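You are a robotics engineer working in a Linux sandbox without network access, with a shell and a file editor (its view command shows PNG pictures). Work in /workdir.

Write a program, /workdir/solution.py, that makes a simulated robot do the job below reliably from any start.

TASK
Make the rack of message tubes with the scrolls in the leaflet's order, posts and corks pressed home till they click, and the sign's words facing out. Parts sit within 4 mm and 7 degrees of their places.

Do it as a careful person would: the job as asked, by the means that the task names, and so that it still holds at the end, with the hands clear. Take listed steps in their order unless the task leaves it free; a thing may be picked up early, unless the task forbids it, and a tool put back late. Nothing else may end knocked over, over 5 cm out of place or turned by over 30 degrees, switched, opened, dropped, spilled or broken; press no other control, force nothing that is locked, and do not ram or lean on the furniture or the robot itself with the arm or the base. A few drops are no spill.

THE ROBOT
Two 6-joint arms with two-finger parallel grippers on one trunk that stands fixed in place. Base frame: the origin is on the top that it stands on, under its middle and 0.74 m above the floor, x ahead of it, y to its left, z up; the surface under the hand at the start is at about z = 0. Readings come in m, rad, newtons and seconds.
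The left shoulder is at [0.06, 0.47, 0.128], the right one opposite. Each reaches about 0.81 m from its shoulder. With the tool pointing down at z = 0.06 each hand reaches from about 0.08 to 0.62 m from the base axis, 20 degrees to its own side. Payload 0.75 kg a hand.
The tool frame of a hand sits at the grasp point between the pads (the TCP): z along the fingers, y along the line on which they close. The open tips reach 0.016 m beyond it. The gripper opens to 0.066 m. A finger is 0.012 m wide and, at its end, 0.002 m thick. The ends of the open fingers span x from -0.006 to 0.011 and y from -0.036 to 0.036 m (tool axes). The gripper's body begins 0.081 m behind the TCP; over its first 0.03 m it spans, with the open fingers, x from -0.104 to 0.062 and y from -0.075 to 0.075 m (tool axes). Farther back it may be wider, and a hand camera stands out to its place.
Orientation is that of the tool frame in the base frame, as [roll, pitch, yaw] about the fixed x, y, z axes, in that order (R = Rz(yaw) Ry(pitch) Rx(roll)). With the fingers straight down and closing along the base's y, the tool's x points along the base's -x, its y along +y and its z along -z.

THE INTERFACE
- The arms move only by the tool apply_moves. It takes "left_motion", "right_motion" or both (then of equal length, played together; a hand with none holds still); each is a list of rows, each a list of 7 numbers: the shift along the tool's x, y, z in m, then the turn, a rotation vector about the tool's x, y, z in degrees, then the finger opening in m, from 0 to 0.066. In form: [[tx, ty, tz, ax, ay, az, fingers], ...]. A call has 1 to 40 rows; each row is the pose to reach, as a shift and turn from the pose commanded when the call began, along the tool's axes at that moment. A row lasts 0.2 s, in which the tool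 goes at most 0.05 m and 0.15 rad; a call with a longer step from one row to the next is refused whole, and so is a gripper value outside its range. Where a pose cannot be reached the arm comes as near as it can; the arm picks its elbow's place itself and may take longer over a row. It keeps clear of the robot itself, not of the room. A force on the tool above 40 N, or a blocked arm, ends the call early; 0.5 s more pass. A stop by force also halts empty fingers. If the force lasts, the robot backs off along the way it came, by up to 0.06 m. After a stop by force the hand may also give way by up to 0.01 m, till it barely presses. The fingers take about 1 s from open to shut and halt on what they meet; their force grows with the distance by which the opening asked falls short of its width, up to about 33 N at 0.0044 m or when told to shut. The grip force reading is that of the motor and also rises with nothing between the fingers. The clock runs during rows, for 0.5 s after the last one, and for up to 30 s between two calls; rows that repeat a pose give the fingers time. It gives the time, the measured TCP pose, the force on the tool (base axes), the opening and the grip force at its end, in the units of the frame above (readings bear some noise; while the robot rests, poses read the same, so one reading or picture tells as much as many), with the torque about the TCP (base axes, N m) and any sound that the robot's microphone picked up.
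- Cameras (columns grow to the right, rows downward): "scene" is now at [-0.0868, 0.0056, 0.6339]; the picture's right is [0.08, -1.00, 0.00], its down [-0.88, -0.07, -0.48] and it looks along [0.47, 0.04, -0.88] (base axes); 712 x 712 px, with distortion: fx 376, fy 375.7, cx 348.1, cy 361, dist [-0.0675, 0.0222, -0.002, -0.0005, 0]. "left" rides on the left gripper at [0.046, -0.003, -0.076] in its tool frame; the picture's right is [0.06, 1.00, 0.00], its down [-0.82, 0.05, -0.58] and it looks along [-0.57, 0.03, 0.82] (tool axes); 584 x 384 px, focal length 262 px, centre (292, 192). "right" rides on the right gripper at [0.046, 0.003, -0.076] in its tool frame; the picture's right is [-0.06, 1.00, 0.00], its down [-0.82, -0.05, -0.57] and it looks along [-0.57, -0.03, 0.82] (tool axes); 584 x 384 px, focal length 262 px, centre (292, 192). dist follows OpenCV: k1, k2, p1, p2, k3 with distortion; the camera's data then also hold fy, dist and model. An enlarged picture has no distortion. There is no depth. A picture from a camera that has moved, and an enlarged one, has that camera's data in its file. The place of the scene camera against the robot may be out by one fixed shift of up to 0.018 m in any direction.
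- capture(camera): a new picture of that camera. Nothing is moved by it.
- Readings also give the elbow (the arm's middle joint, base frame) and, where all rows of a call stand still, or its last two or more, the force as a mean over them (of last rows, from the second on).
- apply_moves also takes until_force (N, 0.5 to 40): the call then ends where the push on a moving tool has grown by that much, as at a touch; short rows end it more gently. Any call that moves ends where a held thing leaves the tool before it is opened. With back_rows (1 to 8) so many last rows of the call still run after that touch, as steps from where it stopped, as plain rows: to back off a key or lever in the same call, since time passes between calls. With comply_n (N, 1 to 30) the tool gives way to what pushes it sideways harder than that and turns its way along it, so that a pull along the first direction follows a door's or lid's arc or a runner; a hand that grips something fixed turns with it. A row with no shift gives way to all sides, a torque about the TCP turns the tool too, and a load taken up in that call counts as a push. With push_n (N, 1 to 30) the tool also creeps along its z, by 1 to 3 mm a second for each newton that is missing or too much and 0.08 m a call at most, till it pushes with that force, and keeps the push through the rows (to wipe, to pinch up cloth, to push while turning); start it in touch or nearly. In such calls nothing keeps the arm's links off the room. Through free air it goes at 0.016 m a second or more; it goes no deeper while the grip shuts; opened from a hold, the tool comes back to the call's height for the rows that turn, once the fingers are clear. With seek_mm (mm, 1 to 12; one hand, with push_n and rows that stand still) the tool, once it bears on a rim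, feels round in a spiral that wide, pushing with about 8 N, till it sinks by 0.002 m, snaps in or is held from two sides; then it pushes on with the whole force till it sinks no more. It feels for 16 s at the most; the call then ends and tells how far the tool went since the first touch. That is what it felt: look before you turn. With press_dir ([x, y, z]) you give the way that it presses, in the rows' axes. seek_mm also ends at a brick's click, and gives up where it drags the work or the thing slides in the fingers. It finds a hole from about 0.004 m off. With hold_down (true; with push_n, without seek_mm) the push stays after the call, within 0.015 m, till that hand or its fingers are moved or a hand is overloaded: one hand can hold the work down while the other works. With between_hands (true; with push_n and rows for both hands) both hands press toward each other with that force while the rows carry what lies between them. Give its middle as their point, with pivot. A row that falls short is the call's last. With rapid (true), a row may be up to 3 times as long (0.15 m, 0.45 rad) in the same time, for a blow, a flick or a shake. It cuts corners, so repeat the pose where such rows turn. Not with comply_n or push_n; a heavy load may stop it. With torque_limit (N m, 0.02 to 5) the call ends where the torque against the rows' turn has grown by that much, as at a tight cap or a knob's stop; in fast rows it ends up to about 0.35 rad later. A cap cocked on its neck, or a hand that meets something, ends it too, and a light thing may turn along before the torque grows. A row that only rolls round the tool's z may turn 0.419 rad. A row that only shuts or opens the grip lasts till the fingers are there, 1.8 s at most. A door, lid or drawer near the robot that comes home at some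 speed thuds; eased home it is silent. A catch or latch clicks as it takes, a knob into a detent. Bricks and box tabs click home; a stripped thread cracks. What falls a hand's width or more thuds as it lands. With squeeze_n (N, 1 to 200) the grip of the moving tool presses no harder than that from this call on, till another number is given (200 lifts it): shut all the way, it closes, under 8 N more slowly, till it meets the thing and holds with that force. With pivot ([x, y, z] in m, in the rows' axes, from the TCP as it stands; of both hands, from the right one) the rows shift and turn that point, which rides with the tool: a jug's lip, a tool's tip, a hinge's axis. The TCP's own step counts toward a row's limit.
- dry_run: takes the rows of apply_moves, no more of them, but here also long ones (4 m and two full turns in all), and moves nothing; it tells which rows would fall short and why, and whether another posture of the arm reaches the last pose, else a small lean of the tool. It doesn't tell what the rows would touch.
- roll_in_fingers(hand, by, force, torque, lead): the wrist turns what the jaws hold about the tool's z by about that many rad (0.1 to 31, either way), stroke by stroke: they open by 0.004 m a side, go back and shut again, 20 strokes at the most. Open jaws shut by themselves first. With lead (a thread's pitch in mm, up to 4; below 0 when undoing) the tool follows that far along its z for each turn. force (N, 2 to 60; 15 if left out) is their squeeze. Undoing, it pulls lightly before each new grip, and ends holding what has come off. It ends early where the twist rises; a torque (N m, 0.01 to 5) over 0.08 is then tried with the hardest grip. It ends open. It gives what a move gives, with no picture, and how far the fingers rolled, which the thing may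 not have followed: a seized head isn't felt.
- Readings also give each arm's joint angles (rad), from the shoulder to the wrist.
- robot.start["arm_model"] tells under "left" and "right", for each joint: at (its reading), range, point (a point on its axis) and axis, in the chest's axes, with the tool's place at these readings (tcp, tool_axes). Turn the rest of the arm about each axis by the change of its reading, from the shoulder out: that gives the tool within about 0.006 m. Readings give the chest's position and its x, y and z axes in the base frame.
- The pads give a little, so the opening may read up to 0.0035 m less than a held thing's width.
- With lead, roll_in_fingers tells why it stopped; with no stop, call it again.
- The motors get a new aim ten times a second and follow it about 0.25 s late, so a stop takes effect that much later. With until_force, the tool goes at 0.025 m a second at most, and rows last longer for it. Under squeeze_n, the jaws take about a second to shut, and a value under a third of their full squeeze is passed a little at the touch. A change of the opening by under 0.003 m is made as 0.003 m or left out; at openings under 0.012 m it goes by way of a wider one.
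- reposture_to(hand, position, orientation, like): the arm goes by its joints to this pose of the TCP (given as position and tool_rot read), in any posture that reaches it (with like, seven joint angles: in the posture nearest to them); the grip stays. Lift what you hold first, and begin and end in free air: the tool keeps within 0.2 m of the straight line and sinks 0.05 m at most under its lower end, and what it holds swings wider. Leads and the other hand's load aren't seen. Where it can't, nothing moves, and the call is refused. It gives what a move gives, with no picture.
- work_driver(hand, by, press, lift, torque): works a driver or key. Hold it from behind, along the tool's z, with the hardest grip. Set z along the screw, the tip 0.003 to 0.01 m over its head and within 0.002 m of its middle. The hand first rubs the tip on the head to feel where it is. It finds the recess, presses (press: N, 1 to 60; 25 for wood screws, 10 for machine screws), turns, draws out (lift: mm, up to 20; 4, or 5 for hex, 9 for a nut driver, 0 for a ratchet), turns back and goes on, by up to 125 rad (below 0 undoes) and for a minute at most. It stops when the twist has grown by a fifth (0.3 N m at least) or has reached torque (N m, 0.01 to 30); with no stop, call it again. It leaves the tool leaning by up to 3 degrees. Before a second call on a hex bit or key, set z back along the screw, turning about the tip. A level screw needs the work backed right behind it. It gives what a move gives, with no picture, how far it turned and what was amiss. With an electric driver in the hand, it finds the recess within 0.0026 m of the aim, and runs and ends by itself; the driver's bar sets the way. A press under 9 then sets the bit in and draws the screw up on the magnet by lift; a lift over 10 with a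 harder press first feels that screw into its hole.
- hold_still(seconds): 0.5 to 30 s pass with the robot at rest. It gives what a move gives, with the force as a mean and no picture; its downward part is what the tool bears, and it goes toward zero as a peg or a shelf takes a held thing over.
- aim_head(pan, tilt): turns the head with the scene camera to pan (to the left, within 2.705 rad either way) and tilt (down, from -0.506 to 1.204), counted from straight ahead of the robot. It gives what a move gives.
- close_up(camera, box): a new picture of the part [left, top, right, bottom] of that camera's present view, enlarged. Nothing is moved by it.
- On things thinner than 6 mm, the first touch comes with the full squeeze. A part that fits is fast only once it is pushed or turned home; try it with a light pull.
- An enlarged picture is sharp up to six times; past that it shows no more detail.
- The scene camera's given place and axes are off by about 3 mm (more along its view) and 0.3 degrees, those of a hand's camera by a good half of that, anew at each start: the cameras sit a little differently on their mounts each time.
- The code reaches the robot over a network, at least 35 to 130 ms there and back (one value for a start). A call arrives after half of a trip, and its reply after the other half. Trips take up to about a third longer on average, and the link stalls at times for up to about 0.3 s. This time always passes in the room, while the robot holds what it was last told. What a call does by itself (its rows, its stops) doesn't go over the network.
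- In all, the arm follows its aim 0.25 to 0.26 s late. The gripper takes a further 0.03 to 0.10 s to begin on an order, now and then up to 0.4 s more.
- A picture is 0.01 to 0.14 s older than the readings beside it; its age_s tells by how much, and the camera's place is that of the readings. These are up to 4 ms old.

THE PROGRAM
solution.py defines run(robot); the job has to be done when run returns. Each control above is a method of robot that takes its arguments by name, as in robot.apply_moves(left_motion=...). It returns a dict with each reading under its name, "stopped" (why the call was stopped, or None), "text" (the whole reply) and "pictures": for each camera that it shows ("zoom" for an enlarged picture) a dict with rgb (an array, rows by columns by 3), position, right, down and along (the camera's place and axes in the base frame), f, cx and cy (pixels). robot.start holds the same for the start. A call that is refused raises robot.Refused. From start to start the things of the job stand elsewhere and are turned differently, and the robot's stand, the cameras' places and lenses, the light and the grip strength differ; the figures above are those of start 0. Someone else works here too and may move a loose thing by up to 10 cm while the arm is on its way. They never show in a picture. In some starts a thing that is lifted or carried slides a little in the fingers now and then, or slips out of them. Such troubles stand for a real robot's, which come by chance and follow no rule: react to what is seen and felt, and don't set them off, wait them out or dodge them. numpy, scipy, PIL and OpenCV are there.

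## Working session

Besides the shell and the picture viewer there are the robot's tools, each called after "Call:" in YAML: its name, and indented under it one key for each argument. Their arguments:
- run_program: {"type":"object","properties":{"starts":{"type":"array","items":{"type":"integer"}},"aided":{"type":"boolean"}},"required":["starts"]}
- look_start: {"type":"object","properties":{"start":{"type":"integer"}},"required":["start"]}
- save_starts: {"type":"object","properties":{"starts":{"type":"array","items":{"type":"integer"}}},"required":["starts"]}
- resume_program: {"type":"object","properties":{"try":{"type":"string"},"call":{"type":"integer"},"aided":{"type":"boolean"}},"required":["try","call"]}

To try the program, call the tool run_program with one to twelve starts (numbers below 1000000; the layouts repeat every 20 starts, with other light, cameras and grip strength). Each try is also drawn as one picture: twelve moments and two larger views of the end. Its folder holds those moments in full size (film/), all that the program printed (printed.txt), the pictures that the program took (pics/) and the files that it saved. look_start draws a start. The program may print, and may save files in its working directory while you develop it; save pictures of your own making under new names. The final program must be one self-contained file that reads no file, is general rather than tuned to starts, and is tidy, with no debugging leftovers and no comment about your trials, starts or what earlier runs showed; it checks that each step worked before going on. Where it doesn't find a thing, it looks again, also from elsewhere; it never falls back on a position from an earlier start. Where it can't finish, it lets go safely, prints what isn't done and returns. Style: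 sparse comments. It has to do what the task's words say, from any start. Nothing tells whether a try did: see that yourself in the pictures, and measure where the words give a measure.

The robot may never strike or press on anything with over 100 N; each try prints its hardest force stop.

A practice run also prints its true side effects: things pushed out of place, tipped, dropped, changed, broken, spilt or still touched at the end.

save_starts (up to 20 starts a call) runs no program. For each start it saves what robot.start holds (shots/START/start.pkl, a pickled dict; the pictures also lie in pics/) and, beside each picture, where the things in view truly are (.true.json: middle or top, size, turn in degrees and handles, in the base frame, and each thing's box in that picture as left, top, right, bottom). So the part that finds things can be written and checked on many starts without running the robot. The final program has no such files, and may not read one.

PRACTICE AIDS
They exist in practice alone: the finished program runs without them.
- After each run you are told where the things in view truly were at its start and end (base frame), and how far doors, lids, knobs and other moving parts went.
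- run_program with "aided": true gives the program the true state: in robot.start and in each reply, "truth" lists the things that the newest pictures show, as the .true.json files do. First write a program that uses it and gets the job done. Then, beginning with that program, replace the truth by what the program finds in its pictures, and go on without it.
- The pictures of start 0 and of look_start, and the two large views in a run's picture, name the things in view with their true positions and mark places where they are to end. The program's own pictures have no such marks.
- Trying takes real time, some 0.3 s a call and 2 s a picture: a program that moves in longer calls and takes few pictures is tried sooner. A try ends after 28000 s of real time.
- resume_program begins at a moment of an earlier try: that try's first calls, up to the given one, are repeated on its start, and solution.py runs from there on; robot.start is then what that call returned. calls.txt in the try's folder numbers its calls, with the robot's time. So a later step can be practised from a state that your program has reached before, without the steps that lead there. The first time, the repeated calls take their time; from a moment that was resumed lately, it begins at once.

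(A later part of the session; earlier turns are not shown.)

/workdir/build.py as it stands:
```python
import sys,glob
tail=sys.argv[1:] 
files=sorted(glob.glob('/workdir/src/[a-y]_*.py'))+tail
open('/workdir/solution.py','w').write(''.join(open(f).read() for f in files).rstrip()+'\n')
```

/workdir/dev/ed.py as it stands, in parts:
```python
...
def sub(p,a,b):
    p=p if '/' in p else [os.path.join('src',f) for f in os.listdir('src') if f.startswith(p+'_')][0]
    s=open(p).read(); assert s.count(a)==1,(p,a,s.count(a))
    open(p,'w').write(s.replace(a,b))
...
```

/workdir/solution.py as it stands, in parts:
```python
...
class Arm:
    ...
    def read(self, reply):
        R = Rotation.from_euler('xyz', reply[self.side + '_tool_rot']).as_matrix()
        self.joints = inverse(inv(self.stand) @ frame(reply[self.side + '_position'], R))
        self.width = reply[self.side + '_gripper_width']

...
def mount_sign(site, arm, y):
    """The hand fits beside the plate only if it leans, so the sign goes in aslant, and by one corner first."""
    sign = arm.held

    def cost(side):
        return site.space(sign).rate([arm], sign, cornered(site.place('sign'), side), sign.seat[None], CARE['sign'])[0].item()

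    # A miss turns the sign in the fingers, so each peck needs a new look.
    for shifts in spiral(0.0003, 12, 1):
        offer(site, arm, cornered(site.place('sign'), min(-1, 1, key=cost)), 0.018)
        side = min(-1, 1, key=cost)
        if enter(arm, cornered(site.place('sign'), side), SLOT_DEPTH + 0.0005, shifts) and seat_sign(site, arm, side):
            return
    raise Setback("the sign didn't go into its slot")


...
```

```bash
cd /workdir && cat src/c_view.py src/f_plan.py
```

```text
# ---------------------------------------------------------------- pictures

# The step in red, green and blue from the mat to what lies beside or on it.
OFF_MAT = np.array([-1, 0.5, 0.5])


def stated_pose(picture):
    u, _, v = np.linalg.svd(np.c_[picture['right'], picture['down'], picture['along']])
    return frame(picture['position'], u @ v)


def stitch(pictures, f):
    """Joins enlarged pictures of one camera into one."""
    centres = np.array([[p['cx'], p['cy']] for p in pictures])
    sizes = np.array([p['rgb'].shape[1::-1] for p in pictures])
    scales = np.array([[f / p['f']] for p in pictures])
    lo, hi = (-centres * scales).min(0), ((sizes - centres) * scales).max(0)
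    total = 0
    for p, centre, size, k in zip(pictures, centres, sizes, scales[:, 0]):
        ramps = [np.minimum(np.arange(n), np.arange(n)[::-1]) for n in size[::-1]]
        w = np.minimum.outer(*ramps).astype('f4')[..., None]
        M = np.c_[np.eye(2) * k, -lo - 0.5 - k * (centre - 0.5)]
        total = total + cv2.warpAffine(np.dstack([p['rgb'] * w, w]), M, tuple((hi - lo).astype(int)))
    rgb = (total[..., :3] / (total[..., 3:] + 1e-3) + 0.5).astype('u1')
    return dict(pictures[0], f=f, cx=-lo[0], cy=-lo[1], rgb=rgb)


def summit(score, weight):
    """Sub-sample offset from the middle, and height, of the best peak of each row."""
    inner = score[:, 1:-1]
    peaks = (inner >= score[:, :-2]) & (inner >= score[:, 2:])
    i = np.argmax(inner * peaks * weight[1:-1], 1) + 1
    a, b, c = (score[np.arange(len(score)), i + k] for k in (-1, 0, 1))
    shift = np.clip(0.5 * (a - c) / np.minimum(a - 2 * b + c, -1e-9), -0.5, 0.5)
    return i + shift - score.shape[1] // 2, b * (b >= a) * (b >= c)


class View:
    def __init__(self, picture, pose):
        self.pose, self.f, self.rgb = pose, picture['f'], picture['rgb']
        self.centre = np.array([picture['cx'], picture['cy']]) - 0.5
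        self.size = np.array(self.rgb.shape[1::-1])
        self.image = cv2.GaussianBlur(self.rgb.astype('f4'), (0, 0), 0.7)
        log = np.log(self.image + 8)
        self.grey = log.mean(2)
        self.warmth = log[..., 0] - log[..., 2]
        self.green = log[..., 1] - (log[..., 0] + log[..., 2]) / 2
        self.teal = np.clip((log[..., 1:].mean(2) - log[..., 0] - 0.15) / 0.2, 0, 1)
        self.free = cv2.erode((self.rgb.max(2) > 0).astype('f4'), np.ones((3, 3)))
        self.tones = self.likeness = None

    @property
    def eye(self):
        return self.pose[:3, 3]

    def project(self, points, pose=None):
        pose = self.pose if pose is None else pose
        d = (points - pose[:3, 3]) @ pose[:3, :3]
        return d[..., :2] / np.maximum(d[..., 2:], 1e-3) * self.f + self.centre

    def rays(self, uv):
        return np.concatenate([(uv - self.centre) / self.f, np.ones(uv.shape[:-1] + (1,))], -1) @ self.pose[:3, :3].T

    def on_level(self, uv, z):
        d = self.rays(uv)
        return self.eye + d * ((z - self.eye[2]) / np.minimum(d[..., 2:], -1e-3))

    def sample(self, image, uv):
        flat = np.clip(uv.reshape(-1, 2), -10, 1e4).astype('f4')
        padded = np.pad(flat, ((0, 1024 - len(flat) % 1024), (0, 0))).reshape(-1, 1024, 2)
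        out = cv2.remap(image, padded, None, cv2.INTER_LINEAR, borderMode=cv2.BORDER_CONSTANT)
        return out.reshape((-1,) + image.shape[2:])[:len(flat)].reshape(uv.shape[:-1] + image.shape[2:])

    def blot(self, mask, points):
        """Clears the outline of the points in the mask."""
        points = points[(points - self.eye) @ self.pose[:3, 2] > 0.01]
        if len(points) > 2:
            cv2.fillConvexPoly(mask, cv2.convexHull(self.project(points).astype('i4')), 0)

    def unmasked(self):
        view = copy.copy(self)
        view.free = np.pad(np.ones_like(self.free)[1:-1, 1:-1], 1)
        return view

    def sees(self, points):
        return self.sample(self.free, self.project(points)) > 0.9

    def across(self, edges):
        """Each edge's pixel, its tangent and normal there, and the pixels to a millimetre along it."""
        uv = self.project(edges[:, :3])
        t = self.project(edges[:, :3] + edges[:, 3:] * 1e-3) - uv
        return uv, unit(t), unit(t)[:, ::-1] * [1, -1], norm(t, axis=1)

    def profiles(self, edges, reach, colour=None):
        """The steps in colour along a line across each edge; also the lines' offsets, middles and normals."""
        uv, t, n, _ = self.across(edges)
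        step = max(1, reach / 20)
        s = np.arange(-int(reach / step) - 2, int(reach / step) + 3) * step
        line = uv[:, None] + s[:, None] * n[:, None]
        p = sum(self.sample(self.image, line + k * t[:, None]) for k in (-1.5, 0, 1.5)) / 3
        d = (p[:, 2:] - p[:, :-2]) / (p.mean((1, 2), keepdims=True) + 10)
        if colour is None:
            grey = d.mean(2, keepdims=True)
            score = np.hypot(1.4 * grey[..., 0], 2.5 * norm(d - grey, axis=2))
        else:
            score = d @ colour
        free = self.sample(self.free, line) > 0.9
        return score * (free[:, 2:] & free[:, :-2]), s[1:-1], uv, n

    def find_edges(self, edges, reach, colour=None):
        """The strength, pixel and normal of the best step in colour near each edge."""
        score, s, uv, n = self.profiles(edges, reach, colour)
        shift, strength = summit(score, np.exp(-0.5 * (s / reach) ** 2))
        return strength, uv + n * (shift * (s[1] - s[0]))[:, None], n

    def find_grid(self, reach):
        """Edges on the mat's lines, their pixels, and normals scaled to millimetres."""
        uv, t, n, along = self.across(GRID)
        wide = abs(((self.project(GRID[:, :3] + GRID[:, [4, 3, 5]] * 1e-3) - uv) * n).sum(1))
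        clean = cv2.erode(self.teal * self.free, np.ones((5, 5)))
        keep = (self.sample(clean, uv) > 0.9) & (wide > 0.55) & (wide < 8)
        P, uv, t, n, along, wide = (a[keep] for a in (GRID, uv, t, n, along, wide))
        s = np.arange(-15, 16) * 0.4
        line = uv[:, None] + s[:, None] * (n * wide[:, None])[:, None]
        p = sum(self.sample(self.grey, line + k * (t * along[:, None])[:, None]) for k in np.linspace(-3, 3, 5)) / 5
        p = (p[:, 2:] + p[:, 1:-1] + p[:, :-2]) / 3
        ridge = p[:, 4:-4] - np.maximum(p[:, 8:], p[:, :-8]) / 2 - (p[:, 8:] + p[:, :-8]) / 4
        shift, height = summit(ridge, np.exp(-0.5 * (s[5:-5] / reach) ** 2))
        ok = height > 0.004
        return P[ok], (uv + n * (shift * 0.4 * wide)[:, None])[ok], (n / wide[:, None])[ok]

    def shows_mat(self, points, things):
        Q = self.eye + (points - self.eye) * (MAT_TOP - self.eye[2]) / (points[:, 2:] - self.eye[2])
        return (abs(Q[:, :2]) < MAT_HALF).all(1) & ~hidden_by(things, self.eye, Q, 0)

    def mat_border(self, things):
        """The edges of the mat's visible part, all with the mat on the same hand."""
        edges = [rectangle(0, 0, *MAT_HALF, MAT_TOP, 0.006)]
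        edges += [placed(t.pose, rectangle(0, 0, *t.solids[0][0], z, 0.004))
                  for t in things if t.kind not in ROUND for z in (0, t.length)]
        edges = np.vstack(edges)
        aside = unit(np.cross(edges[:, 3:], self.eye - edges[:, :3])) * 0.0005
        a, b = (self.shows_mat(edges[:, :3] + k * aside, things) for k in (1, -1))
        edges[a, 3:] *= -1
        return edges[a != b]

    def match_mat(self, covariance, things):
        """Moves the camera till the mat's colour lies where it should (cross-entropy search)."""
        uv = lattice(np.arange(4, self.size[0], 10), np.arange(4, self.size[1], 10))
        uv = uv[self.free[uv[:, 1], uv[:, 0]] > 0.5]
        label, rays = self.teal[uv[:, 1], uv[:, 0]] * 2 - 1, self.rays(uv)
        random = np.random.default_rng(0)
        mean, spread, prior = np.zeros(6), covariance, inv(covariance)

        def cells(xy):
            return xy[..., ::-1] / 0.004 + [300, 200]

        for _ in range(7):
            eye = self.eye + mean[:3]
            expected = np.zeros((400, 600), 'f4')
            patches = [(lattice([-1, 1], [-1, 1]) * MAT_HALF, 2)]
            for P in (carry(t.pose, t.corners()) for t in things):
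                patches.append(((eye + (P - eye) * (MAT_TOP - eye[2]) / np.minimum(P[:, 2:] - eye[2], -0.02))[:, :2], 0))
            for xy, value in patches:
                cv2.fillConvexPoly(expected, cv2.convexHull((cells(xy) * 8).astype('i4')), value, 8, 3)
            X = random.multivariate_normal(mean, spread, 300)
            X[0] = mean
            D, p = rays @ np.swapaxes(rot(X[:, 3:]), 1, 2), self.eye + X[:, :3]
            Q = p[:, None, :2] + D[..., :2] * ((MAT_TOP - p[:, 2:]) / np.minimum(D[..., 2], -1e-3))[..., None]
            agree = (self.sample(cv2.GaussianBlur(expected, (0, 0), 1), cells(Q)) * label).sum(1)
            best = X[np.argsort(0.5 * ((X @ prior) * X).sum(1) - agree / 4)[:25]]
            mean, spread = best.mean(0), 1.5 * np.cov(best.T) + 0.08 * spread
        self.pose = nudged(self.pose, mean)

    def miscount(self, things):
        """The shift by whole lines of the grid that lays the mat's border best on the picture."""
        edges = self.mat_border(things)
        shifts = lattice([0, -1, 1], [0, -1, 1], [0]) * GRID_PITCH
        agree = np.array([self.find_edges(edges - np.r_[shift, 0, 0, 0], 2, OFF_MAT)[0] > 0.06 for shift in shifts])
        gain = (agree > agree[0]).sum(1) - 2 * (agree < agree[0]).sum(1)
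        return shifts[gain.argmax() if gain.max() > 5 else 0]

    def locate(self, covariance, things, border_reaches=()):
        """Finds the camera's pose from the mat; gives the fit's information, or None if it is poor."""
        start, prior = self.pose, inv(covariance)
        x = np.zeros(6)

        def misfit(x):
            return ((self.project(P[:, :3], nudged(start, x)) - q) * n).sum(1)

        for reach in border_reaches:
            edges = self.mat_border(things)
            strength, q, n = self.find_edges(edges, reach, OFF_MAT)
            P, q, n = (a[strength > 0.06] for a in (edges, q, n))
            x, _ = solve(misfit, prior, reach / 2, x)
            self.pose = nudged(start, x)
        for reach in (2.5, 1.5, 1, 1):
            P, q, n = self.find_grid(reach)
            x, info = solve(misfit, prior, reach / 2, x)
            self.pose = nudged(start, x)
        # The lines of both directions have to agree.
        if len(P) > 80 and ((abs(misfit(x)) < 0.5) @ P[:, 3:5] > 0.62 * P[:, 3:5].sum(0) + 3).all():
            shift = self.miscount(things)
            if border_reaches or not shift.any():
                self.pose = frame(shift) @ self.pose
                return info
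        self.pose = start
        return None


def mat_grid():
    xs, ys = (np.arange(1 - n, n) * GRID_PITCH for n in np.round(MAT_HALF / GRID_PITCH))
    along_y = lattice(xs, ys[:-1] + GRID_PITCH / 2, [MAT_TOP], [0], [1], [0])
    along_x = lattice(xs[:-1] + GRID_PITCH / 2, ys, [MAT_TOP], [1], [0], [0])
    return np.vstack([along_y, along_x])


GRID = mat_grid()


# ---------------------------------------------------------------- planning

# The height on a thing that is gripped, and the tool's z at which that point lies.
GRIP_POINT = {'post': (0.029, 0.008), 'tube': (0.074, 0.007), 'cork': (0.0165, 0.0115), 'scroll': (0.059, 0.009),
              'plate': (0.003, 0.0125), 'sign': (0.027, 0.0135)}
# The height that is gripped where the fingers come from the thing's foot.
FOOT_GRIP = {'post': 0.020, 'tube': 0.011, 'cork': 0.012, 'scroll': 0.020}
OPENING = {'post': 0.028, 'tube': 0.035, 'cork': 0.035, 'scroll': 0.024, 'plate': 0.056, 'sign': 0.0125}
PAD_X = 0.003
PITCHES = np.array([-180, -150, -135, -120, -90, -55, -45, -35, -25, -12, 0, 12, 22, 32, 42, 52, 60, 90, 120, 135, 150]) * DEG
TRANSFER_COST = 2.5
# With the elbow straighter than this, the joints' friction reads as a force that may stop the arm.
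STRETCHED = 0.8
# By how much the middle of a route may go up, and in toward the shoulder.
DETOURS = ((0, 0), (0.02, 0), (0.04, 0.03), (0.06, 0.07), (0.08, 0.12), (0.10, 0.2), (0.02, -0.04), (0.05, -0.08))


def holds_for(kind):
    """Poses of a thing in the tool frame; at pitch 0 the fingers point at its top."""
    height, depth = GRIP_POINT[kind]
    if kind in ROUND:
        shallow = max(depth, FINGER_TIP - 0.35 * SOLIDS[kind][0][0] - 0.001)
        grips = [(FOOT_GRIP[kind] if abs(p) > 2 else height, shallow if abs(p) > 0.5 else depth, turn(1, np.pi + p))
                 for p in PITCHES]
    else:
        grips = [(height, depth, turn(1, np.pi + p) @ turn(2, s * np.pi / 2)) for p in PITCHES[7:14] for s in (1, -1)]
    return np.array([frame([PAD_X, 0, z], R) @ frame([0, 0, -h]) for h, z, R in grips])


def pokes_for(kind):
    """Poses of a thing in the tool frame that have the lowest corner of the shut fingers on its top."""
    turns = holds_for(kind)[:, :3, :3]
    turns = turns[turns[:, 2, 2] < -0.8]
    tips = lattice([PAD_X], [0], [FINGER_TIP]) - np.outer(np.sign(turns[:, 0, 2].round(3)), [0.005, 0, 0])
    return frame(tips, turns) @ frame([0, 0, -SOLIDS[kind][-1][2]])


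def spins(kind, pose):
    """The poses that look the same as this one."""
    if kind not in ROUND:
        return pose @ frame(R=turn(2, np.array([0, np.pi] if kind == 'plate' else [0])))
    if abs(pose[2, 2]) > 0.9:
        return pose @ frame(R=turn(2, np.arange(36) * 10 * DEG))
    level = unit(np.cross(UP, pose[:3, 2]))
    flat = frame(pose[:3, 3], np.c_[np.cross(level, pose[:3, 2]), level, pose[:3, 2]])
    return flat @ frame(R=turn(2, np.add.outer([0, 180], [0, -12, 12, -25, 25]).ravel() * DEG))


def end_on(holds):
    """The cost of holds in which the hand's camera looks along the thing, and so can't tell where its foot is."""
    return 4 * np.exp(-(norm(np.cross(holds[:, :3, 2], [-0.48, 0, 0.88]), axis=1) / 0.3) ** 2)


class Space:
    """What the grippers must keep off, the tool poses that have failed, and the height that clears the parts."""

    def __init__(self, things, fixed, mishaps):
        self.mishaps = mishaps
        self.footprints = fixed + [row for t in things for row in t.footprints()]
        self.clear = 0.022 + max([0.06] + [row[-1] for t in things if t.kind != 'leaflet' for row in t.footprints()])

    def hover(self, tools, low=1.0):
        """Raises the tool poses till the fingers and the lowest point of their load clear the parts."""
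        return lifted(tools, np.maximum(self.clear - np.minimum(low, tools[..., 2, 3] - 0.018), 0.02))

    def rate(self, arms, thing, pose, holds, care=1.0):
        """For each arm and hold, the cost of coming straight down to the thing at that pose, and the best tool pose."""
        tools = spins(thing.kind, pose) @ inv(holds)[:, None]
        hovers = self.hover(tools, lowest(thing, pose))
        cost = []
        for arm in arms:
            q, above = arm.joints_for(tools), arm.joints_for(hovers)
            ok = arm.reaches(q) & arm.reaches(above) & (abs(q - above).max(-1) < 1.2) & (tools[..., 2, 2] < -0.45)
            strain = 0.6 * q[..., 3] ** 2 + 0.04 * q[..., 5] ** 2 + np.exp((STRETCHED - above[..., 2]) / 0.1)
            turning = 0.04 * ((tools - arm.pose)[..., :3, :3] ** 2).sum((-1, -2))
            cost.append(np.where(ok, strain + turning + 2 * care * (1 + tools[..., 2, 2]), np.inf))
        cost = np.array(cost) + sum(2 * np.exp(-(((tools - T) * [2.5, 2.5, 4, 18]) ** 2).sum((-1, -2))) for T in self.mishaps)
        ok = np.isfinite(cost).any(0)
        if ok.any():
            points, margin = gripper_points(OPENING[thing.kind])
            P = carry(tools[ok], points)
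            room = (distances(self.footprints, P) - margin).min(1)
            ground = (distances([(0, 0, 0, *MAT_HALF, 0, MAT_TOP), (0, 0, 0, 9, 9, 0, 0)], P) - margin).min(1)
            cost[:, ok] += np.exp(np.minimum(1.2 - room / 0.003 + 2 * (room < 0.001), 9)) + np.exp(np.minimum(-ground / 0.001, 9))
            cost[:, ok] += np.where((room > -0.002) & (ground > -0.0015), 0, np.inf)
        return cost.min(-1), tools[np.arange(len(holds)), cost.argmin(-1)]

    def spots(self, count):
        """Free places well apart, in the scene camera's sight."""
        xy = lattice(np.arange(-0.22, 0.03, 0.01), np.arange(-0.37, 0.375, 0.01))
        low, high = (distances(self.footprints, np.c_[xy, np.full(len(xy), z)]) for z in (0.0, 0.05))
        worth = np.minimum(low, 0.05) + np.minimum(high, 0.06) - 0.03 * abs(xy[:, 1]) - 0.02 * (floor_at(xy) == 0)
        free = (low > 0.024) & (abs((abs(xy) - MAT_HALF).max(1)) > 0.028)
        found = []
        while free.any() and len(found) < count:
            i = np.argmax(np.where(free, worth, -1))
            found.append((np.r_[xy[i], floor_at(xy[i])], min(low[i], abs((abs(xy[i]) - MAT_HALF).max()))))
            free &= norm(xy - xy[i], axis=1) > 0.075
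        return found

    def resting_poses(self, thing, upright):
        """Poses in which the thing may be put down for a while: on its foot, or else in the other ways."""
        spots = self.spots(12)
        if upright:
            return [frame(p) for p, _ in spots] if thing.kind != 'scroll' else []
        roomy = [p for p, room in spots if room > thing.length / 2 + 0.012][:4]
        lying = [frame(p + thing.radius * UP, turn(2, a * DEG) @ turn(1, np.pi / 2)) @ frame([0, 0, -thing.length / 2])
                 for p in roomy for a in range(0, 360, 60)]
        if thing.kind == 'cork':
            return [frame(p + thing.length * UP, turn(0, np.pi)) for p in roomy] + lying
        return lying

    def route(self, arm, goal):
        """Joint vias from the arm's aim to the goal that keep the gripper and its load off the things."""
        points, margin = gripper_points(max(arm.opening, 0.03))
        if arm.held:
            load = carry(arm.held.seat, arm.held.corners())
            points, margin = np.vstack([points, load]), np.r_[margin, np.zeros(len(load))]
        best = None
        for up, inward in DETOURS:
            between = np.linspace(arm.aim, goal, 5)[1:-1]
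            T = arm.tool(between)
            vias = arm.joints_for(frame(up * UP + inward * unit((arm.shoulder - T[:, :3, 3]) * [1, 1, 0])) @ T)
            vias = [between[1]] if not up else list(vias[arm.reaches(vias) & (abs(vias - between).max(1) < 1.2)])
            path = np.vstack([np.linspace(a, b, 8) for a, b in zip([arm.aim] + vias, vias + [goal])])[2:-2]
            drooping = np.array([q - lead(q, ways) for q, ways in zip(path, np.sign(np.gradient(path, axis=0)))])
            room = (distances(self.footprints, carry(arm.tool(drooping), points)) - margin).min()
            room -= 0.01 * (~arm.off_wall(path)).sum()
            if best is None or room > best[0] + 0.002:
                best = room, vias + [goal]
            if room > 0.012:
                break
        return best[1]


def plan(site, things, goal, care=1.0, regrip=False):
    """The first move on the cheapest way of one of the things to the goal, or with no goal onto its foot at a free spot.

    Gives the cost, the thing, the arm, the hold and the pose to take it to.
    """
    first, arms = things[0], site.arms
    holds = holds_for(first.kind)
    if first.bearer in arms:
        holds = np.vstack([holds, first.seat[None]])
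        picks = np.full((1, len(arms), len(holds)), np.inf)
        picks[0, arms.index(first.bearer), -1] = 0
    else:
        picks = np.array([site.space(t).rate(arms, t, t.pose, holds)[0] for t in things])
    space = site.space(*things[:len(things) == 1])
    later = site.space(first.bearer in arms and first, ahead=True)
    ends = [goal] if goal is not None else later.resting_poses(first, True)
    poses, costs = [], []
    for stage in range(3 if first.kind in ROUND and np.isfinite(picks).any() else 1):
        more = ends if stage == 0 else later.resting_poses(first, stage == 1)
        poses += more
        costs += [space.rate(arms, first, pose, holds, care if stage == 0 else 1.0)[0] for pose in more]
        table = np.array(costs).reshape(-1, len(arms), len(holds))
        if goal is not None and first.kind in ROUND:
            table[0] += end_on(holds)
            table[0, :, -1] += 20 * regrip
        to_go = np.where(np.arange(len(poses)) < len(ends), 0, np.inf)
        for _ in range(4):
            onward = table + to_go[:, None, None]
            via = TRANSFER_COST + (table + onward.min(0, initial=np.inf)).min((1, 2))
            to_go = np.minimum(to_go, via)
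        total = picks + onward.min(0, initial=np.inf)
        if total.min() < picks.min() + (stage + 1) * (TRANSFER_COST + 1.5 * stage):
            break
    if not np.isfinite(total).any():
        return np.inf, None, None, None, None
    t, a, h = np.unravel_index(total.argmin(), total.shape)
    return total.min(), things[t], arms[a], holds[h], poses[onward[:, a, h].argmin()]
```

```bash
cd /workdir && cat src/d_find.py; cat dev/ed.py dev/fin.py dev/summ.py
```

```text
# ---------------------------------------------------------------- finding things

WHITE = ('tube', 'post')
PLATE_STAND, HOLE_FLOOR, LEAFLET_LEAN = 0.008, 0.003, 0.535
LEAST_SCORE, TRUSTED_SCORE, SURE_SCORE = 0.5, 0.92, 1.05
# Glass shows weaker edges and colour than the other parts.
GLASS_SHARE = 0.78


def ramp(value, low, high):
    return np.clip((value - low) / (high - low), 0, 1)


def tones(view):
    """The picture's colours with the camera's cast taken out: the mat is near (-0.7, 0.3), the table (0.3, 0)."""
    if view.tones is None:
        c, g = (cv2.GaussianBlur(a, (0, 0), 1.2) for a in (view.warmth, view.green))
        lit = (view.free > 0.5) & (view.grey > np.log(45)) & (view.image.max(2) < 248)
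        mat = lit & (view.teal > 0.9)
        cold, teal = (np.median(a[mat]) if mat.sum() > 500 else usual for a, usual in ((c, -0.75), (g, 0.3)))
        wood = lit & (c > cold + 0.85)
        warm = np.median(c[wood]) if wood.sum() > 3000 else cold + 1.12
        view.tones = np.dstack([(c - warm) / (warm - cold) + 0.3, g - teal + 0.3]).astype('f4')
    return view.tones


def likeness(view, kind, hue=None):
    """How much each pixel has the colour of such a thing, from 0 to 1."""
    c, g = np.moveaxis(tones(view), 2, 0)
    glare = 0.14 * ramp(view.image[..., 0], 225, 252) + 0.04 * ramp(view.image[..., 1], 235, 252)
    if kind == 'tube':
        like = ramp(c, -0.58, -0.48) * ramp(c + glare, 0.25, 0.17) * ramp(g, 0.3, 0.22) * ramp(view.grey, 3.9, 4.3)
    elif kind == 'post':
        like = ramp(c, -0.3, -0.2) * ramp(c + glare, 0.23, 0.16) * ramp(view.grey, 4.2, 4.7)
    elif kind == 'cork':
        like = ramp(c, 0.33, 0.43) * ramp(g, 0.16, 0.08) * ramp(g, -0.25, -0.15)
    elif kind == 'sign':
        like = ramp(g, -0.15, -0.3) * ramp(c, -0.1, 0.05)
    elif kind == 'scroll':
        like = ramp(np.hypot(c - hue[0], g - hue[1]), 0.3, 0.15)
    else:
        like = ramp(c, 0.0, 0.2) * ramp(g, -0.3, -0.15)
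    return (like * view.free).astype('f4')


def resting(kind):
    """The ways in which a thing can rest, as turns and the height of its middle over the floor."""
    thing = Thing(kind, np.eye(4))
    half = thing.length / 2
    if kind in ROUND:
        ways = [(np.eye(3), half)] + [(turn(0, np.pi), half)] * (kind == 'cork')
        return ways + [(turn(2, a * DEG) @ turn(1, np.pi / 2), thing.radius) for a in range(0, 360, 15)]
    yaws = [turn(2, a * DEG) for a in range(-90, 90, 6)]
    return [(R, half + stand) for R in yaws for stand in ((PLATE_STAND, 0) if kind == 'plate' else (0,))]


def probes(view, thing, R, middles):
    """Pixels on and just beside a thing for each place of its middle."""
    if thing.kind not in ROUND:
        (hx, hy), h = thing.solids[0][0], thing.length / 2
        on = lattice([-0.8 * hx, 0.8 * hx], np.linspace(-0.92, 0.92, 7) * hy, [h] if hx > 0.01 else [0, 0.7 * h])
        off = np.vstack([lattice([hx + 0.005], np.linspace(-0.9, 0.9, 5) * hy, [h + 0.003]),
                         lattice([-hx - 0.005], np.linspace(-0.9, 0.9, 5) * hy, [-h - 0.005]),
                         lattice([-0.5 * hx, 0.5 * hx], [-hy - 0.009, hy + 0.009], [0])])
        return (view.project(middles[:, None] + P @ R.T) for P in (on, off))
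    rays = unit(middles - view.eye)[:, None]
    axis = R[:, 2]
    side = unit(np.cross(rays, axis + 1e-4))
    ahead = np.cross(side, rays)
    low, high = {'post': (-0.025, 0.015), 'cork': (-0.002, 0.0105)}.get(thing.kind, np.array([-0.5, 0.5]) * thing.length)
    spine = middles[:, None] + np.linspace(low, high, 6 if thing.kind != 'cork' else 2)[:, None] * axis
    cap = thing.radius * abs(rays @ axis)[..., None] * ahead
    ends = np.concatenate([spine[:, :1] - 0.6 * cap, spine[:, -1:] + 0.6 * cap], 1)
    on = [spine + k * thing.radius * side for k in (-0.65, 0, 0.65)] + [ends]
    off = [spine + k * (thing.radius + 0.004) * side for k in (-1, 1)]
    beyond = middles[:, None] + np.array([[-0.5], [0.5]]) * thing.length * axis + np.array([[-1], [1]]) * (cap + 0.004 * ahead)
    off += [beyond + k * thing.radius * side for k in (-0.4, 0.4)]
    return (view.project(np.concatenate(P, 1)) for P in (on, off))


def colour_score(views, thing, R, middles):
    """How much more of the thing's colour lies within its outline than around it."""
    total, weight = 0, 1e-6
    for view in views:
        like, clear = view.likeness
        on, off = probes(view, thing, R, middles)
        seen = view.sample(clear, on).mean(1)
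        inside = view.sample(like, on).mean(1) / (seen + 1e-6)
        around = view.sample(like, off).mean(1) / np.maximum(view.sample(clear, off).mean(1), 0.5)
        w = seen ** 2 * (1 if view is views[0] else np.clip(0.2 / norm(middles - view.eye, axis=1), 0, 0.8) ** 2)
        total, weight = total + w * (inside - 0.7 * around), weight + w
    return total / np.maximum(weight, 0.3)


def map_likeness(view, kind, hue, known):
    """Keeps the likeness with the view, leaving out the known things that are of such a colour."""
    clear = view.free.copy()
    for thing in known:
        if thing.kind in ('leaflet', kind) or (thing.kind in WHITE) == (kind in WHITE):
            view.blot(clear, carry(thing.pose, thing.corners()))
    view.likeness = likeness(view, kind, hue) * clear, clear


def guesses(views, kind, hue, area, count):
    """Groups of rival poses of rest, within the area (two corners), whose outline holds the thing's colour."""
    thing, view = Thing(kind, np.eye(4), hue), views[0]
    like = view.likeness[0]
    xy = lattice(*(np.arange(lo, hi, 0.003 if kind in ROUND else 0.004) for lo, hi in zip(*area)))
    outside = (abs(xy) - MAT_HALF).max(1)
    size = int(2.2 * min(thing.radius, 0.007) * view.f / norm(np.r_[xy.mean(0), 0] - view.eye)) + 1
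    near = cv2.blur(like, (size, size))
    found = []
    for R, height in resting(kind):
        middles = np.c_[xy, floor_at(xy) + height]
        upright = abs(R[2, 2]) > 0.5
        if kind in ROUND and upright:
            middles = middles[(outside < 0) | (outside > 0.6 * thing.radius)]
        spot = [0, 0, 0.012 - height] if kind == 'tube' and upright else R @ [0.8 * thing.radius * (kind == 'plate'), 0, 0]
        middles = middles[view.sample(near, view.project(middles + spot)) > 0.3]
        if len(middles):
            middles = middles[np.argsort(-colour_score(views[:1], thing, R, middles))[:count * (60 if upright else 12)]]
            found += [(score, R, m) for score, m in zip(colour_score(views, thing, R, middles), middles) if score > 0.2]
    if not found:
        return
    _, turns, middles = (np.array(a) for a in zip(*sorted(found, key=lambda f: -f[0])))
    axes = turns[:, :, 2 if kind in ROUND else 1]
    sight = unit(middles - view.eye)
    left = np.ones(len(middles), bool)
    while left.any():
        lead = left.argmax()
        apart = np.cross(middles - middles[lead], sight[lead])
        lengthwise = unit(np.cross(axes[lead], sight[lead]))
        sideways = norm(apart - np.outer(apart @ lengthwise, lengthwise), axis=1)
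        group = left & (sideways < 0.014) & (norm(apart, axis=1) < max(0.018, 0.45 * thing.length))
        left &= ~group
        poses = []
        while group.any() and len(poses) < {'cork': 7, 'tube': 4, 'post': 3, 'scroll': 3}.get(kind, 1):
            i = group.argmax()
            group &= (abs(axes @ axes[i]) < 0.85) | (norm((middles - middles[i]) * [1, 1, 4], axis=1) > 0.025)
            poses.append(frame(middles[i], turns[i]) @ frame([0, 0, -thing.length / 2]))
        flip = {'base': frame(R=turn(2, np.pi)), 'post': FLIPS['post'], 'cork': FLIPS['cork']}.get(kind)
        poses += [pose @ flip for pose in poses if flip is not None]
        yield [Thing(kind, pose, hue) for pose in poses]


def in_block(kind, hue, known):
    """Such things as they would stand in the holes of their block."""
    return [Thing(kind, block.pose @ frame([x, y, HOLE_FLOOR]), hue)
            for block in known if block.kind == kind + ' block' for x, y, _ in HOLES[block.kind]]


def visible_edges(view, thing, others):
    edges = thing.contour(view.eye)
    world = placed(thing.pose, edges)
    keep = view.sees(world[:, :3]) & (world[:, 2] > floor_at(world) - 0.002)
    near = [t for t in others if t is not thing and (t.kind, thing.kind) != ('tube', 'scroll')
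            and norm(np.cross(t.middle - view.eye, unit(thing.middle - view.eye))) < 0.2]
    return edges[keep & ~hidden_by(near, view.eye, world[:, :3])], len(edges)


def search_edges(thing, views, others, prior, reach):
    """The nudge that lays most of the thing's edges on steps in colour (cross-entropy search)."""
    tables = []
    for view in views:
        edges = placed(thing.pose, visible_edges(view, thing, others)[0])
        score, s, uv, n = view.profiles(edges, reach * view.f / norm(thing.middle - view.eye))
        slope = ((view.project(edges[:, None, :3] + 1e-4 * np.eye(3)) - uv[:, None]) * n[:, None]).sum(2) / 1e-4
        J = np.c_[slope, np.cross(edges[:, :3] - thing.middle, slope)] / (s[1] - s[0])
        tables.append((view, (score / (score + 0.12)).astype('f4'), J))
    random = np.random.default_rng(0)
    mean = np.zeros(6)
    spread = inv(prior + weights([0.6 * reach] * 3, [0.6 * reach / norm(thing.corners().std(0))] * 3))
    for _ in range(5):
        X = random.multivariate_normal(mean, spread, 500)
        X[0] = mean
        gain = -0.5 * ((X @ prior) * X).sum(1)
        for view, score, J in tables:
            if len(J):
                where = np.dstack(np.broadcast_arrays(X @ J.T + score.shape[1] // 2, np.arange(len(J))))
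                gain += 0.7 * view.sample(score, where).sum(1)
        best = X[np.argsort(-gain)[:12]]
        mean, spread = best[0], np.cov(best.T) + 0.05 * spread
    return mean


def fit(thing, views, others, prior, reach):
    """Moves the thing by up to the reach, till its edges lie on those in the pictures."""
    centre = frame([0, 0, thing.length / 2])
    start = thing.pose @ centre
    if thing.kind in ROUND:
        prior = prior + 1e6 * np.outer(*[np.r_[0, 0, 0, thing.pose[:3, 2]]] * 2)
    x = search_edges(thing, views, others, prior, reach)
    thing.pose = nudged(start, x) @ inv(centre)

    def misfit(x):
        pose = nudged(start, x)
        return np.concatenate([((v.project(carry(pose, P)) - q) * n).sum(1) for v, P, q, n in found])

    for reach in (0.0012, 0.0007):
        found = []
        for view in views:
            edges, _ = visible_edges(view, thing, others)
            pixels = max(1.5, reach * view.f / norm(thing.middle - view.eye))
            strength, q, n = view.find_edges(placed(thing.pose, edges), pixels)
            ok = strength > 0.04
            found.append((view, edges[ok, :3] - centre[:3, 3], q[ok], n[ok] / pixels * ramp(strength[ok, None], -0.1, 0.2)))
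        x, _ = solve(misfit, prior * 3, 0.45, x, 3)
        thing.pose = nudged(start, x) @ inv(centre)


def support(thing, views, others):
    """The share of the thing's edges that the pictures bear out."""
    total = count = 0
    for view in views:
        edges, whole = visible_edges(view, thing, others)
        edges = placed(thing.pose, edges)
        near = max(0.8, 0.0004 * view.f / norm(thing.middle - view.eye))
        strength, q, n = view.find_edges(edges, 2.5 * near)
        miss = ((view.project(edges[:, :3]) - q) * n).sum(1)
        total += (ramp(strength, 0.03, 0.15) * np.exp(-0.5 * (miss / near) ** 2)).sum()
        count += len(edges) + 0.1 * (whole - len(edges))
    return total / max(count, 1)


def enough(thing, level):
    return level * (GLASS_SHARE if thing.kind == 'tube' else 1)


def refit(thing, views, others, prior, reach):
    fit(thing, views, others, prior, reach)
    return support(thing, views, others)


def refit_ends(thing, views, others, prior, reach):
    """Like refit, but turns a part end for end once all its pictures so far speak for that."""
    if thing.kind not in UNLIKE_ENDS or thing.kind == 'post' and thing.standing and not thing.bearer:
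        return refit(thing, views, others, prior, reach)
    rival = Thing(thing.kind, thing.pose @ FLIPS[thing.kind])
    own, other = (refit(t, views, [t for t in others if t is not thing], prior, reach) for t in (thing, rival))
    thing.surety = min(thing.surety, 0.1) + own - other
    if thing.surety < 0:
        thing.pose, thing.surety = rival.pose, -thing.surety
    return max(own, other)


def prior_about(thing, pivot, shifts, turns):
    """How freely the thing may shift along, and turn about, the axes of the pivot frame."""
    A = np.kron(np.eye(2), pivot[:3, :3].T)
    A[:3, 3:] = pivot[:3, :3].T @ np.cross(np.eye(3), pivot[:3, 3] - thing.middle).T
    return A.T @ weights(shifts, turns) @ A


def rest_prior(thing):
    """How freely a thing that rests on the table or the mat may differ from a guess."""
    off_mat = (abs(carry(thing.pose, thing.corners())[:, :2]) - MAT_HALF).max(1)
    lying = thing.kind in ROUND and abs(thing.pose[2, 2]) < 0.9
    if lying and off_mat.min() < 0.012 and off_mat.max() > -0.012:
        return weights([0.01, 0.01, 0.005], [0.2] * 3)
    rise = 0.004 if thing.kind == 'plate' else 0.0007
    return weights([0.01, 0.01, rise], [0.005, 0.005, 0.3])


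def witnesses(thing, views):
    """The first view, and the two others that show the thing best."""
    corners = carry(thing.pose, thing.corners())
    worth = [view.sees(corners).mean() ** 3 / norm(thing.middle - view.eye) for view in views[1:]]
    return views[:1] + [views[1 + i] for i in np.argsort(worth)[::-1][:2] if worth[i] > 1]


def appraise(thing, views, known):
    """Fits a guess and tells how well it is borne out in edges and colour."""
    views = witnesses(thing, views)
    reach = 0.008 if thing.kind in ROUND else 0.014
    fit(thing, views[:1], known, rest_prior(thing), reach)
    if len(views) > 1:
        fit(thing, views, known, rest_prior(thing), 0.005)
    thing.colour = colour_score(views, thing, thing.pose[:3, :3], thing.middle[None])[0]
    thing.edge = support(thing, views, known)
    steep = abs(thing.pose[2, 2])
    unlikely = 0.2 * (steep > 0.9 and abs(lowest(thing) - floor_at(thing.middle)) > 0.006) + 0.06 * (0.1 < steep < 0.9)
    unlikely += 0.04 * (thing.kind == 'cork' and not thing.standing)
    return thing.edge + 0.5 * thing.colour - unlikely * (thing.kind in ROUND)


def overlap(view, a, b):
    """The share of the smaller outline that two things have in common."""
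    hulls = [cv2.convexHull(view.project(carry(t.pose, t.corners())).astype('f4')) for t in (a, b)]
    return cv2.intersectConvexConvex(*hulls)[0] / min(cv2.contourArea(h) for h in hulls)


def clash(view, a, b):
    sunk = distances(b.footprints(), carry(a.pose, a.corners())).min() < -0.003
    if b.kind not in ROUND and a.kind in ROUND:
        return sunk and not a.standing or a.kind == 'cork' and overlap(view, a, b) > 0.8
    return sunk or overlap(view, a, b) > (0.75 if a.kind == b.kind else 0.9)


def find(views, kind, count, area, known, hue=None):
    """The best borne out things of a kind beside the known ones, so many at the most."""
    for view in views:
        map_likeness(view, kind, hue, known)
    housed = [t for t in in_block(kind, hue, known) if (area[0] < t.at()[:2]).all() and (t.at()[:2] < area[1]).all()
              and colour_score(views, t, t.pose[:3, :3], t.middle[None])[0] > 0.15]
    found, spare = [], 2 + bool(housed)
    for group in itertools.chain([housed], guesses(views, kind, hue, area, count)):
        group = [t for t in group if not any(overlap(views[0], t, other) > 0.8 for other in found)]
        for thing in group:
            thing.score = appraise(thing, views, known)
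        good = [t for t in group if t.score > LEAST_SCORE and not any(clash(views[0], t, other) for other in known)]
        ranked, found = sorted(found + good, key=lambda t: -t.score), []
        for thing in ranked:
            if not any(clash(views[0], thing, other) for other in found):
                found.append(thing)
        spare -= bool(group) and (len(found) >= count or not good)
        if spare < 0 or len(found) >= count and found[count - 1].score > SURE_SCORE:
            break
    return found[:count]


def find_leaflet(view):
    """The leaflet leans back behind the mat, and is the only thing there that is full of print."""
    (_, half), _, height = SOLIDS['leaflet'][0]
    ys, zs = np.arange(-0.7, 0.7, 0.002), np.arange(0.4 * height, height, 0.002)
    sheet = carry(frame([MAT_HALF[0] + 0.03, 0, 0], turn(1, LEAFLET_LEAN)), lattice([0], ys, zs))
    grey = view.sample(view.grey, view.project(sheet)).reshape(len(ys), len(zs))
    ink = ramp(cv2.morphologyEx(grey, cv2.MORPH_BLACKHAT, np.ones((7, 7))), 0.1, 0.3).mean(1)
    y = ys[np.convolve(ramp(ink, 0.02, 0.08), np.hanning(int(half / 0.001) + 20) ** 0.2, 'same').argmax()]
    tries = [Thing('leaflet', frame([MAT_HALF[0] + dx, y + dy, 0], turn(1, LEAFLET_LEAN)))
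             for dx, dy in lattice([0.025, 0.05], [-0.03, -0.01, 0.01])]
    scores = [refit(t, [view], [], weights([0.02, 0.02, 0.002], [0.003, 0.02, 0.03]), 0.02) for t in tries]
    return [tries[np.argmax(scores)]] if max(scores) > 0.3 else []


import os; os.chdir('/workdir')
def sub(p,a,b):
    p=p if '/' in p else [os.path.join('src',f) for f in os.listdir('src') if f.startswith(p+'_')][0]
    s=open(p).read(); assert s.count(a)==1,(p,a,s.count(a))
    open(p,'w').write(s.replace(a,b))
def swap(p,name,new):
    """replace a whole top-level def or method"""
    import re
    p=p if '/' in p else [os.path.join('src',f) for f in os.listdir('src') if f.startswith(p+'_')][0]
    s=open(p).read(); m=list(re.finditer(r'^( *)def %s\('%name,s,re.M)); assert len(m)==1,(name,len(m)); m=m[0]
    e=re.compile(r'\n\n+(?= {0,%d}[^ \n])|\n*\Z'%len(m.group(1))).search(s,m.start())
    open(p,'w').write(s[:m.start()]+new.strip('\n')+s[e.start():] if new else s[:m.start()]+s[e.end():])
import pickle,glob,sys,re
for d in sorted(glob.glob('/workdir/runs/%s_start*'%sys.argv[1])):
    L=pickle.load(open(d+'/log.pkl','rb'))
    t=[e[2]['truth'] for e in L if e[2].get('truth')]
    if not t: print(d[-11:],'no truth'); continue
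    t0,t=t[0],t[-1]
    g=lambda k,f:[f(x) for x in t if k in x['name']]
    p=g('plate',lambda x:x['centre'])
    print(d[-11:],'plate',p,g('plate',lambda x:x['yaw']),'sign',g('sign',lambda x:(x['centre'],x['tilt'])),'tilt',max([0]+[x['tilt'] for x in t if 'sign' not in x['name']]),
      {k:sorted(set(g(k,lambda x:round(x['centre'][2]*1e3)))) for k in('post','tube','scroll','cork')})
import sys,glob,re,pickle,numpy as np
for d in sorted(glob.glob('/workdir/runs/%s_start*'%sys.argv[1]),key=lambda d:int(d.split('start')[1])):
    try: L=open(d+'/notes.txt').read().splitlines()
    except: print(d,'no notes'); continue
    out=[]; step=''; pecks={}; plans={}
    for l in L:
        w=l.split()
        if len(w)<2 or w[0][0]!='[': continue
        if w[1]=='STEP': step=w[2]+(w[3] if len(w)>3 else 'x')
        if w[1]=='ENTERED' and w[2]=='0': pecks[step]=pecks.get(step,0)+1
        if w[1]=='PLAN': plans[step]=plans.get(step,0)+1
        if w[1] in('SETBACK','NOTE') or w[1]=='PLAN' and w[2]=='none': out.append(w[0]+step+':'+' '.join(w[1+(w[1]!='PLAN'):])[:75])
        if w[1]=='ORDER' and '[1, 4, 0, 3, 2]' not in l: out.append(l)
        if w[1]=='INSPECT' and (float(w[3])<.35 or abs(float(w[4]))>(3.5 if w[2] in('cork','post') else 2)): out.append(w[0]+step+' insp '+' '.join(w[3:]))
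    print(d.split('/')[-1],'last',step,L[-1].split()[0],'misses',{k:v for k,v in pecks.items() },'plans',{k:v for k,v in plans.items() if v>1+('post' in k) or 'x' in k})
    for o in out[:int(sys.argv[2]) if len(sys.argv)>2 else 8]: print('     ',o)
```

```bash
cd /workdir && python3 - <<'E'
exec(open('/workdir/dev/ed.py').read())
sub('i',"SLOT_DEPTH + 0.0005, shifts) and seat_sign","SLOT_DEPTH, shifts) and seat_sign")
E
mv dev/resume.txt dev/resume.old; python3 build.py dev/devtail.py; cp solution.py dev/sol043.py; python3 -c "import solution"
```

```text
(no output)
```

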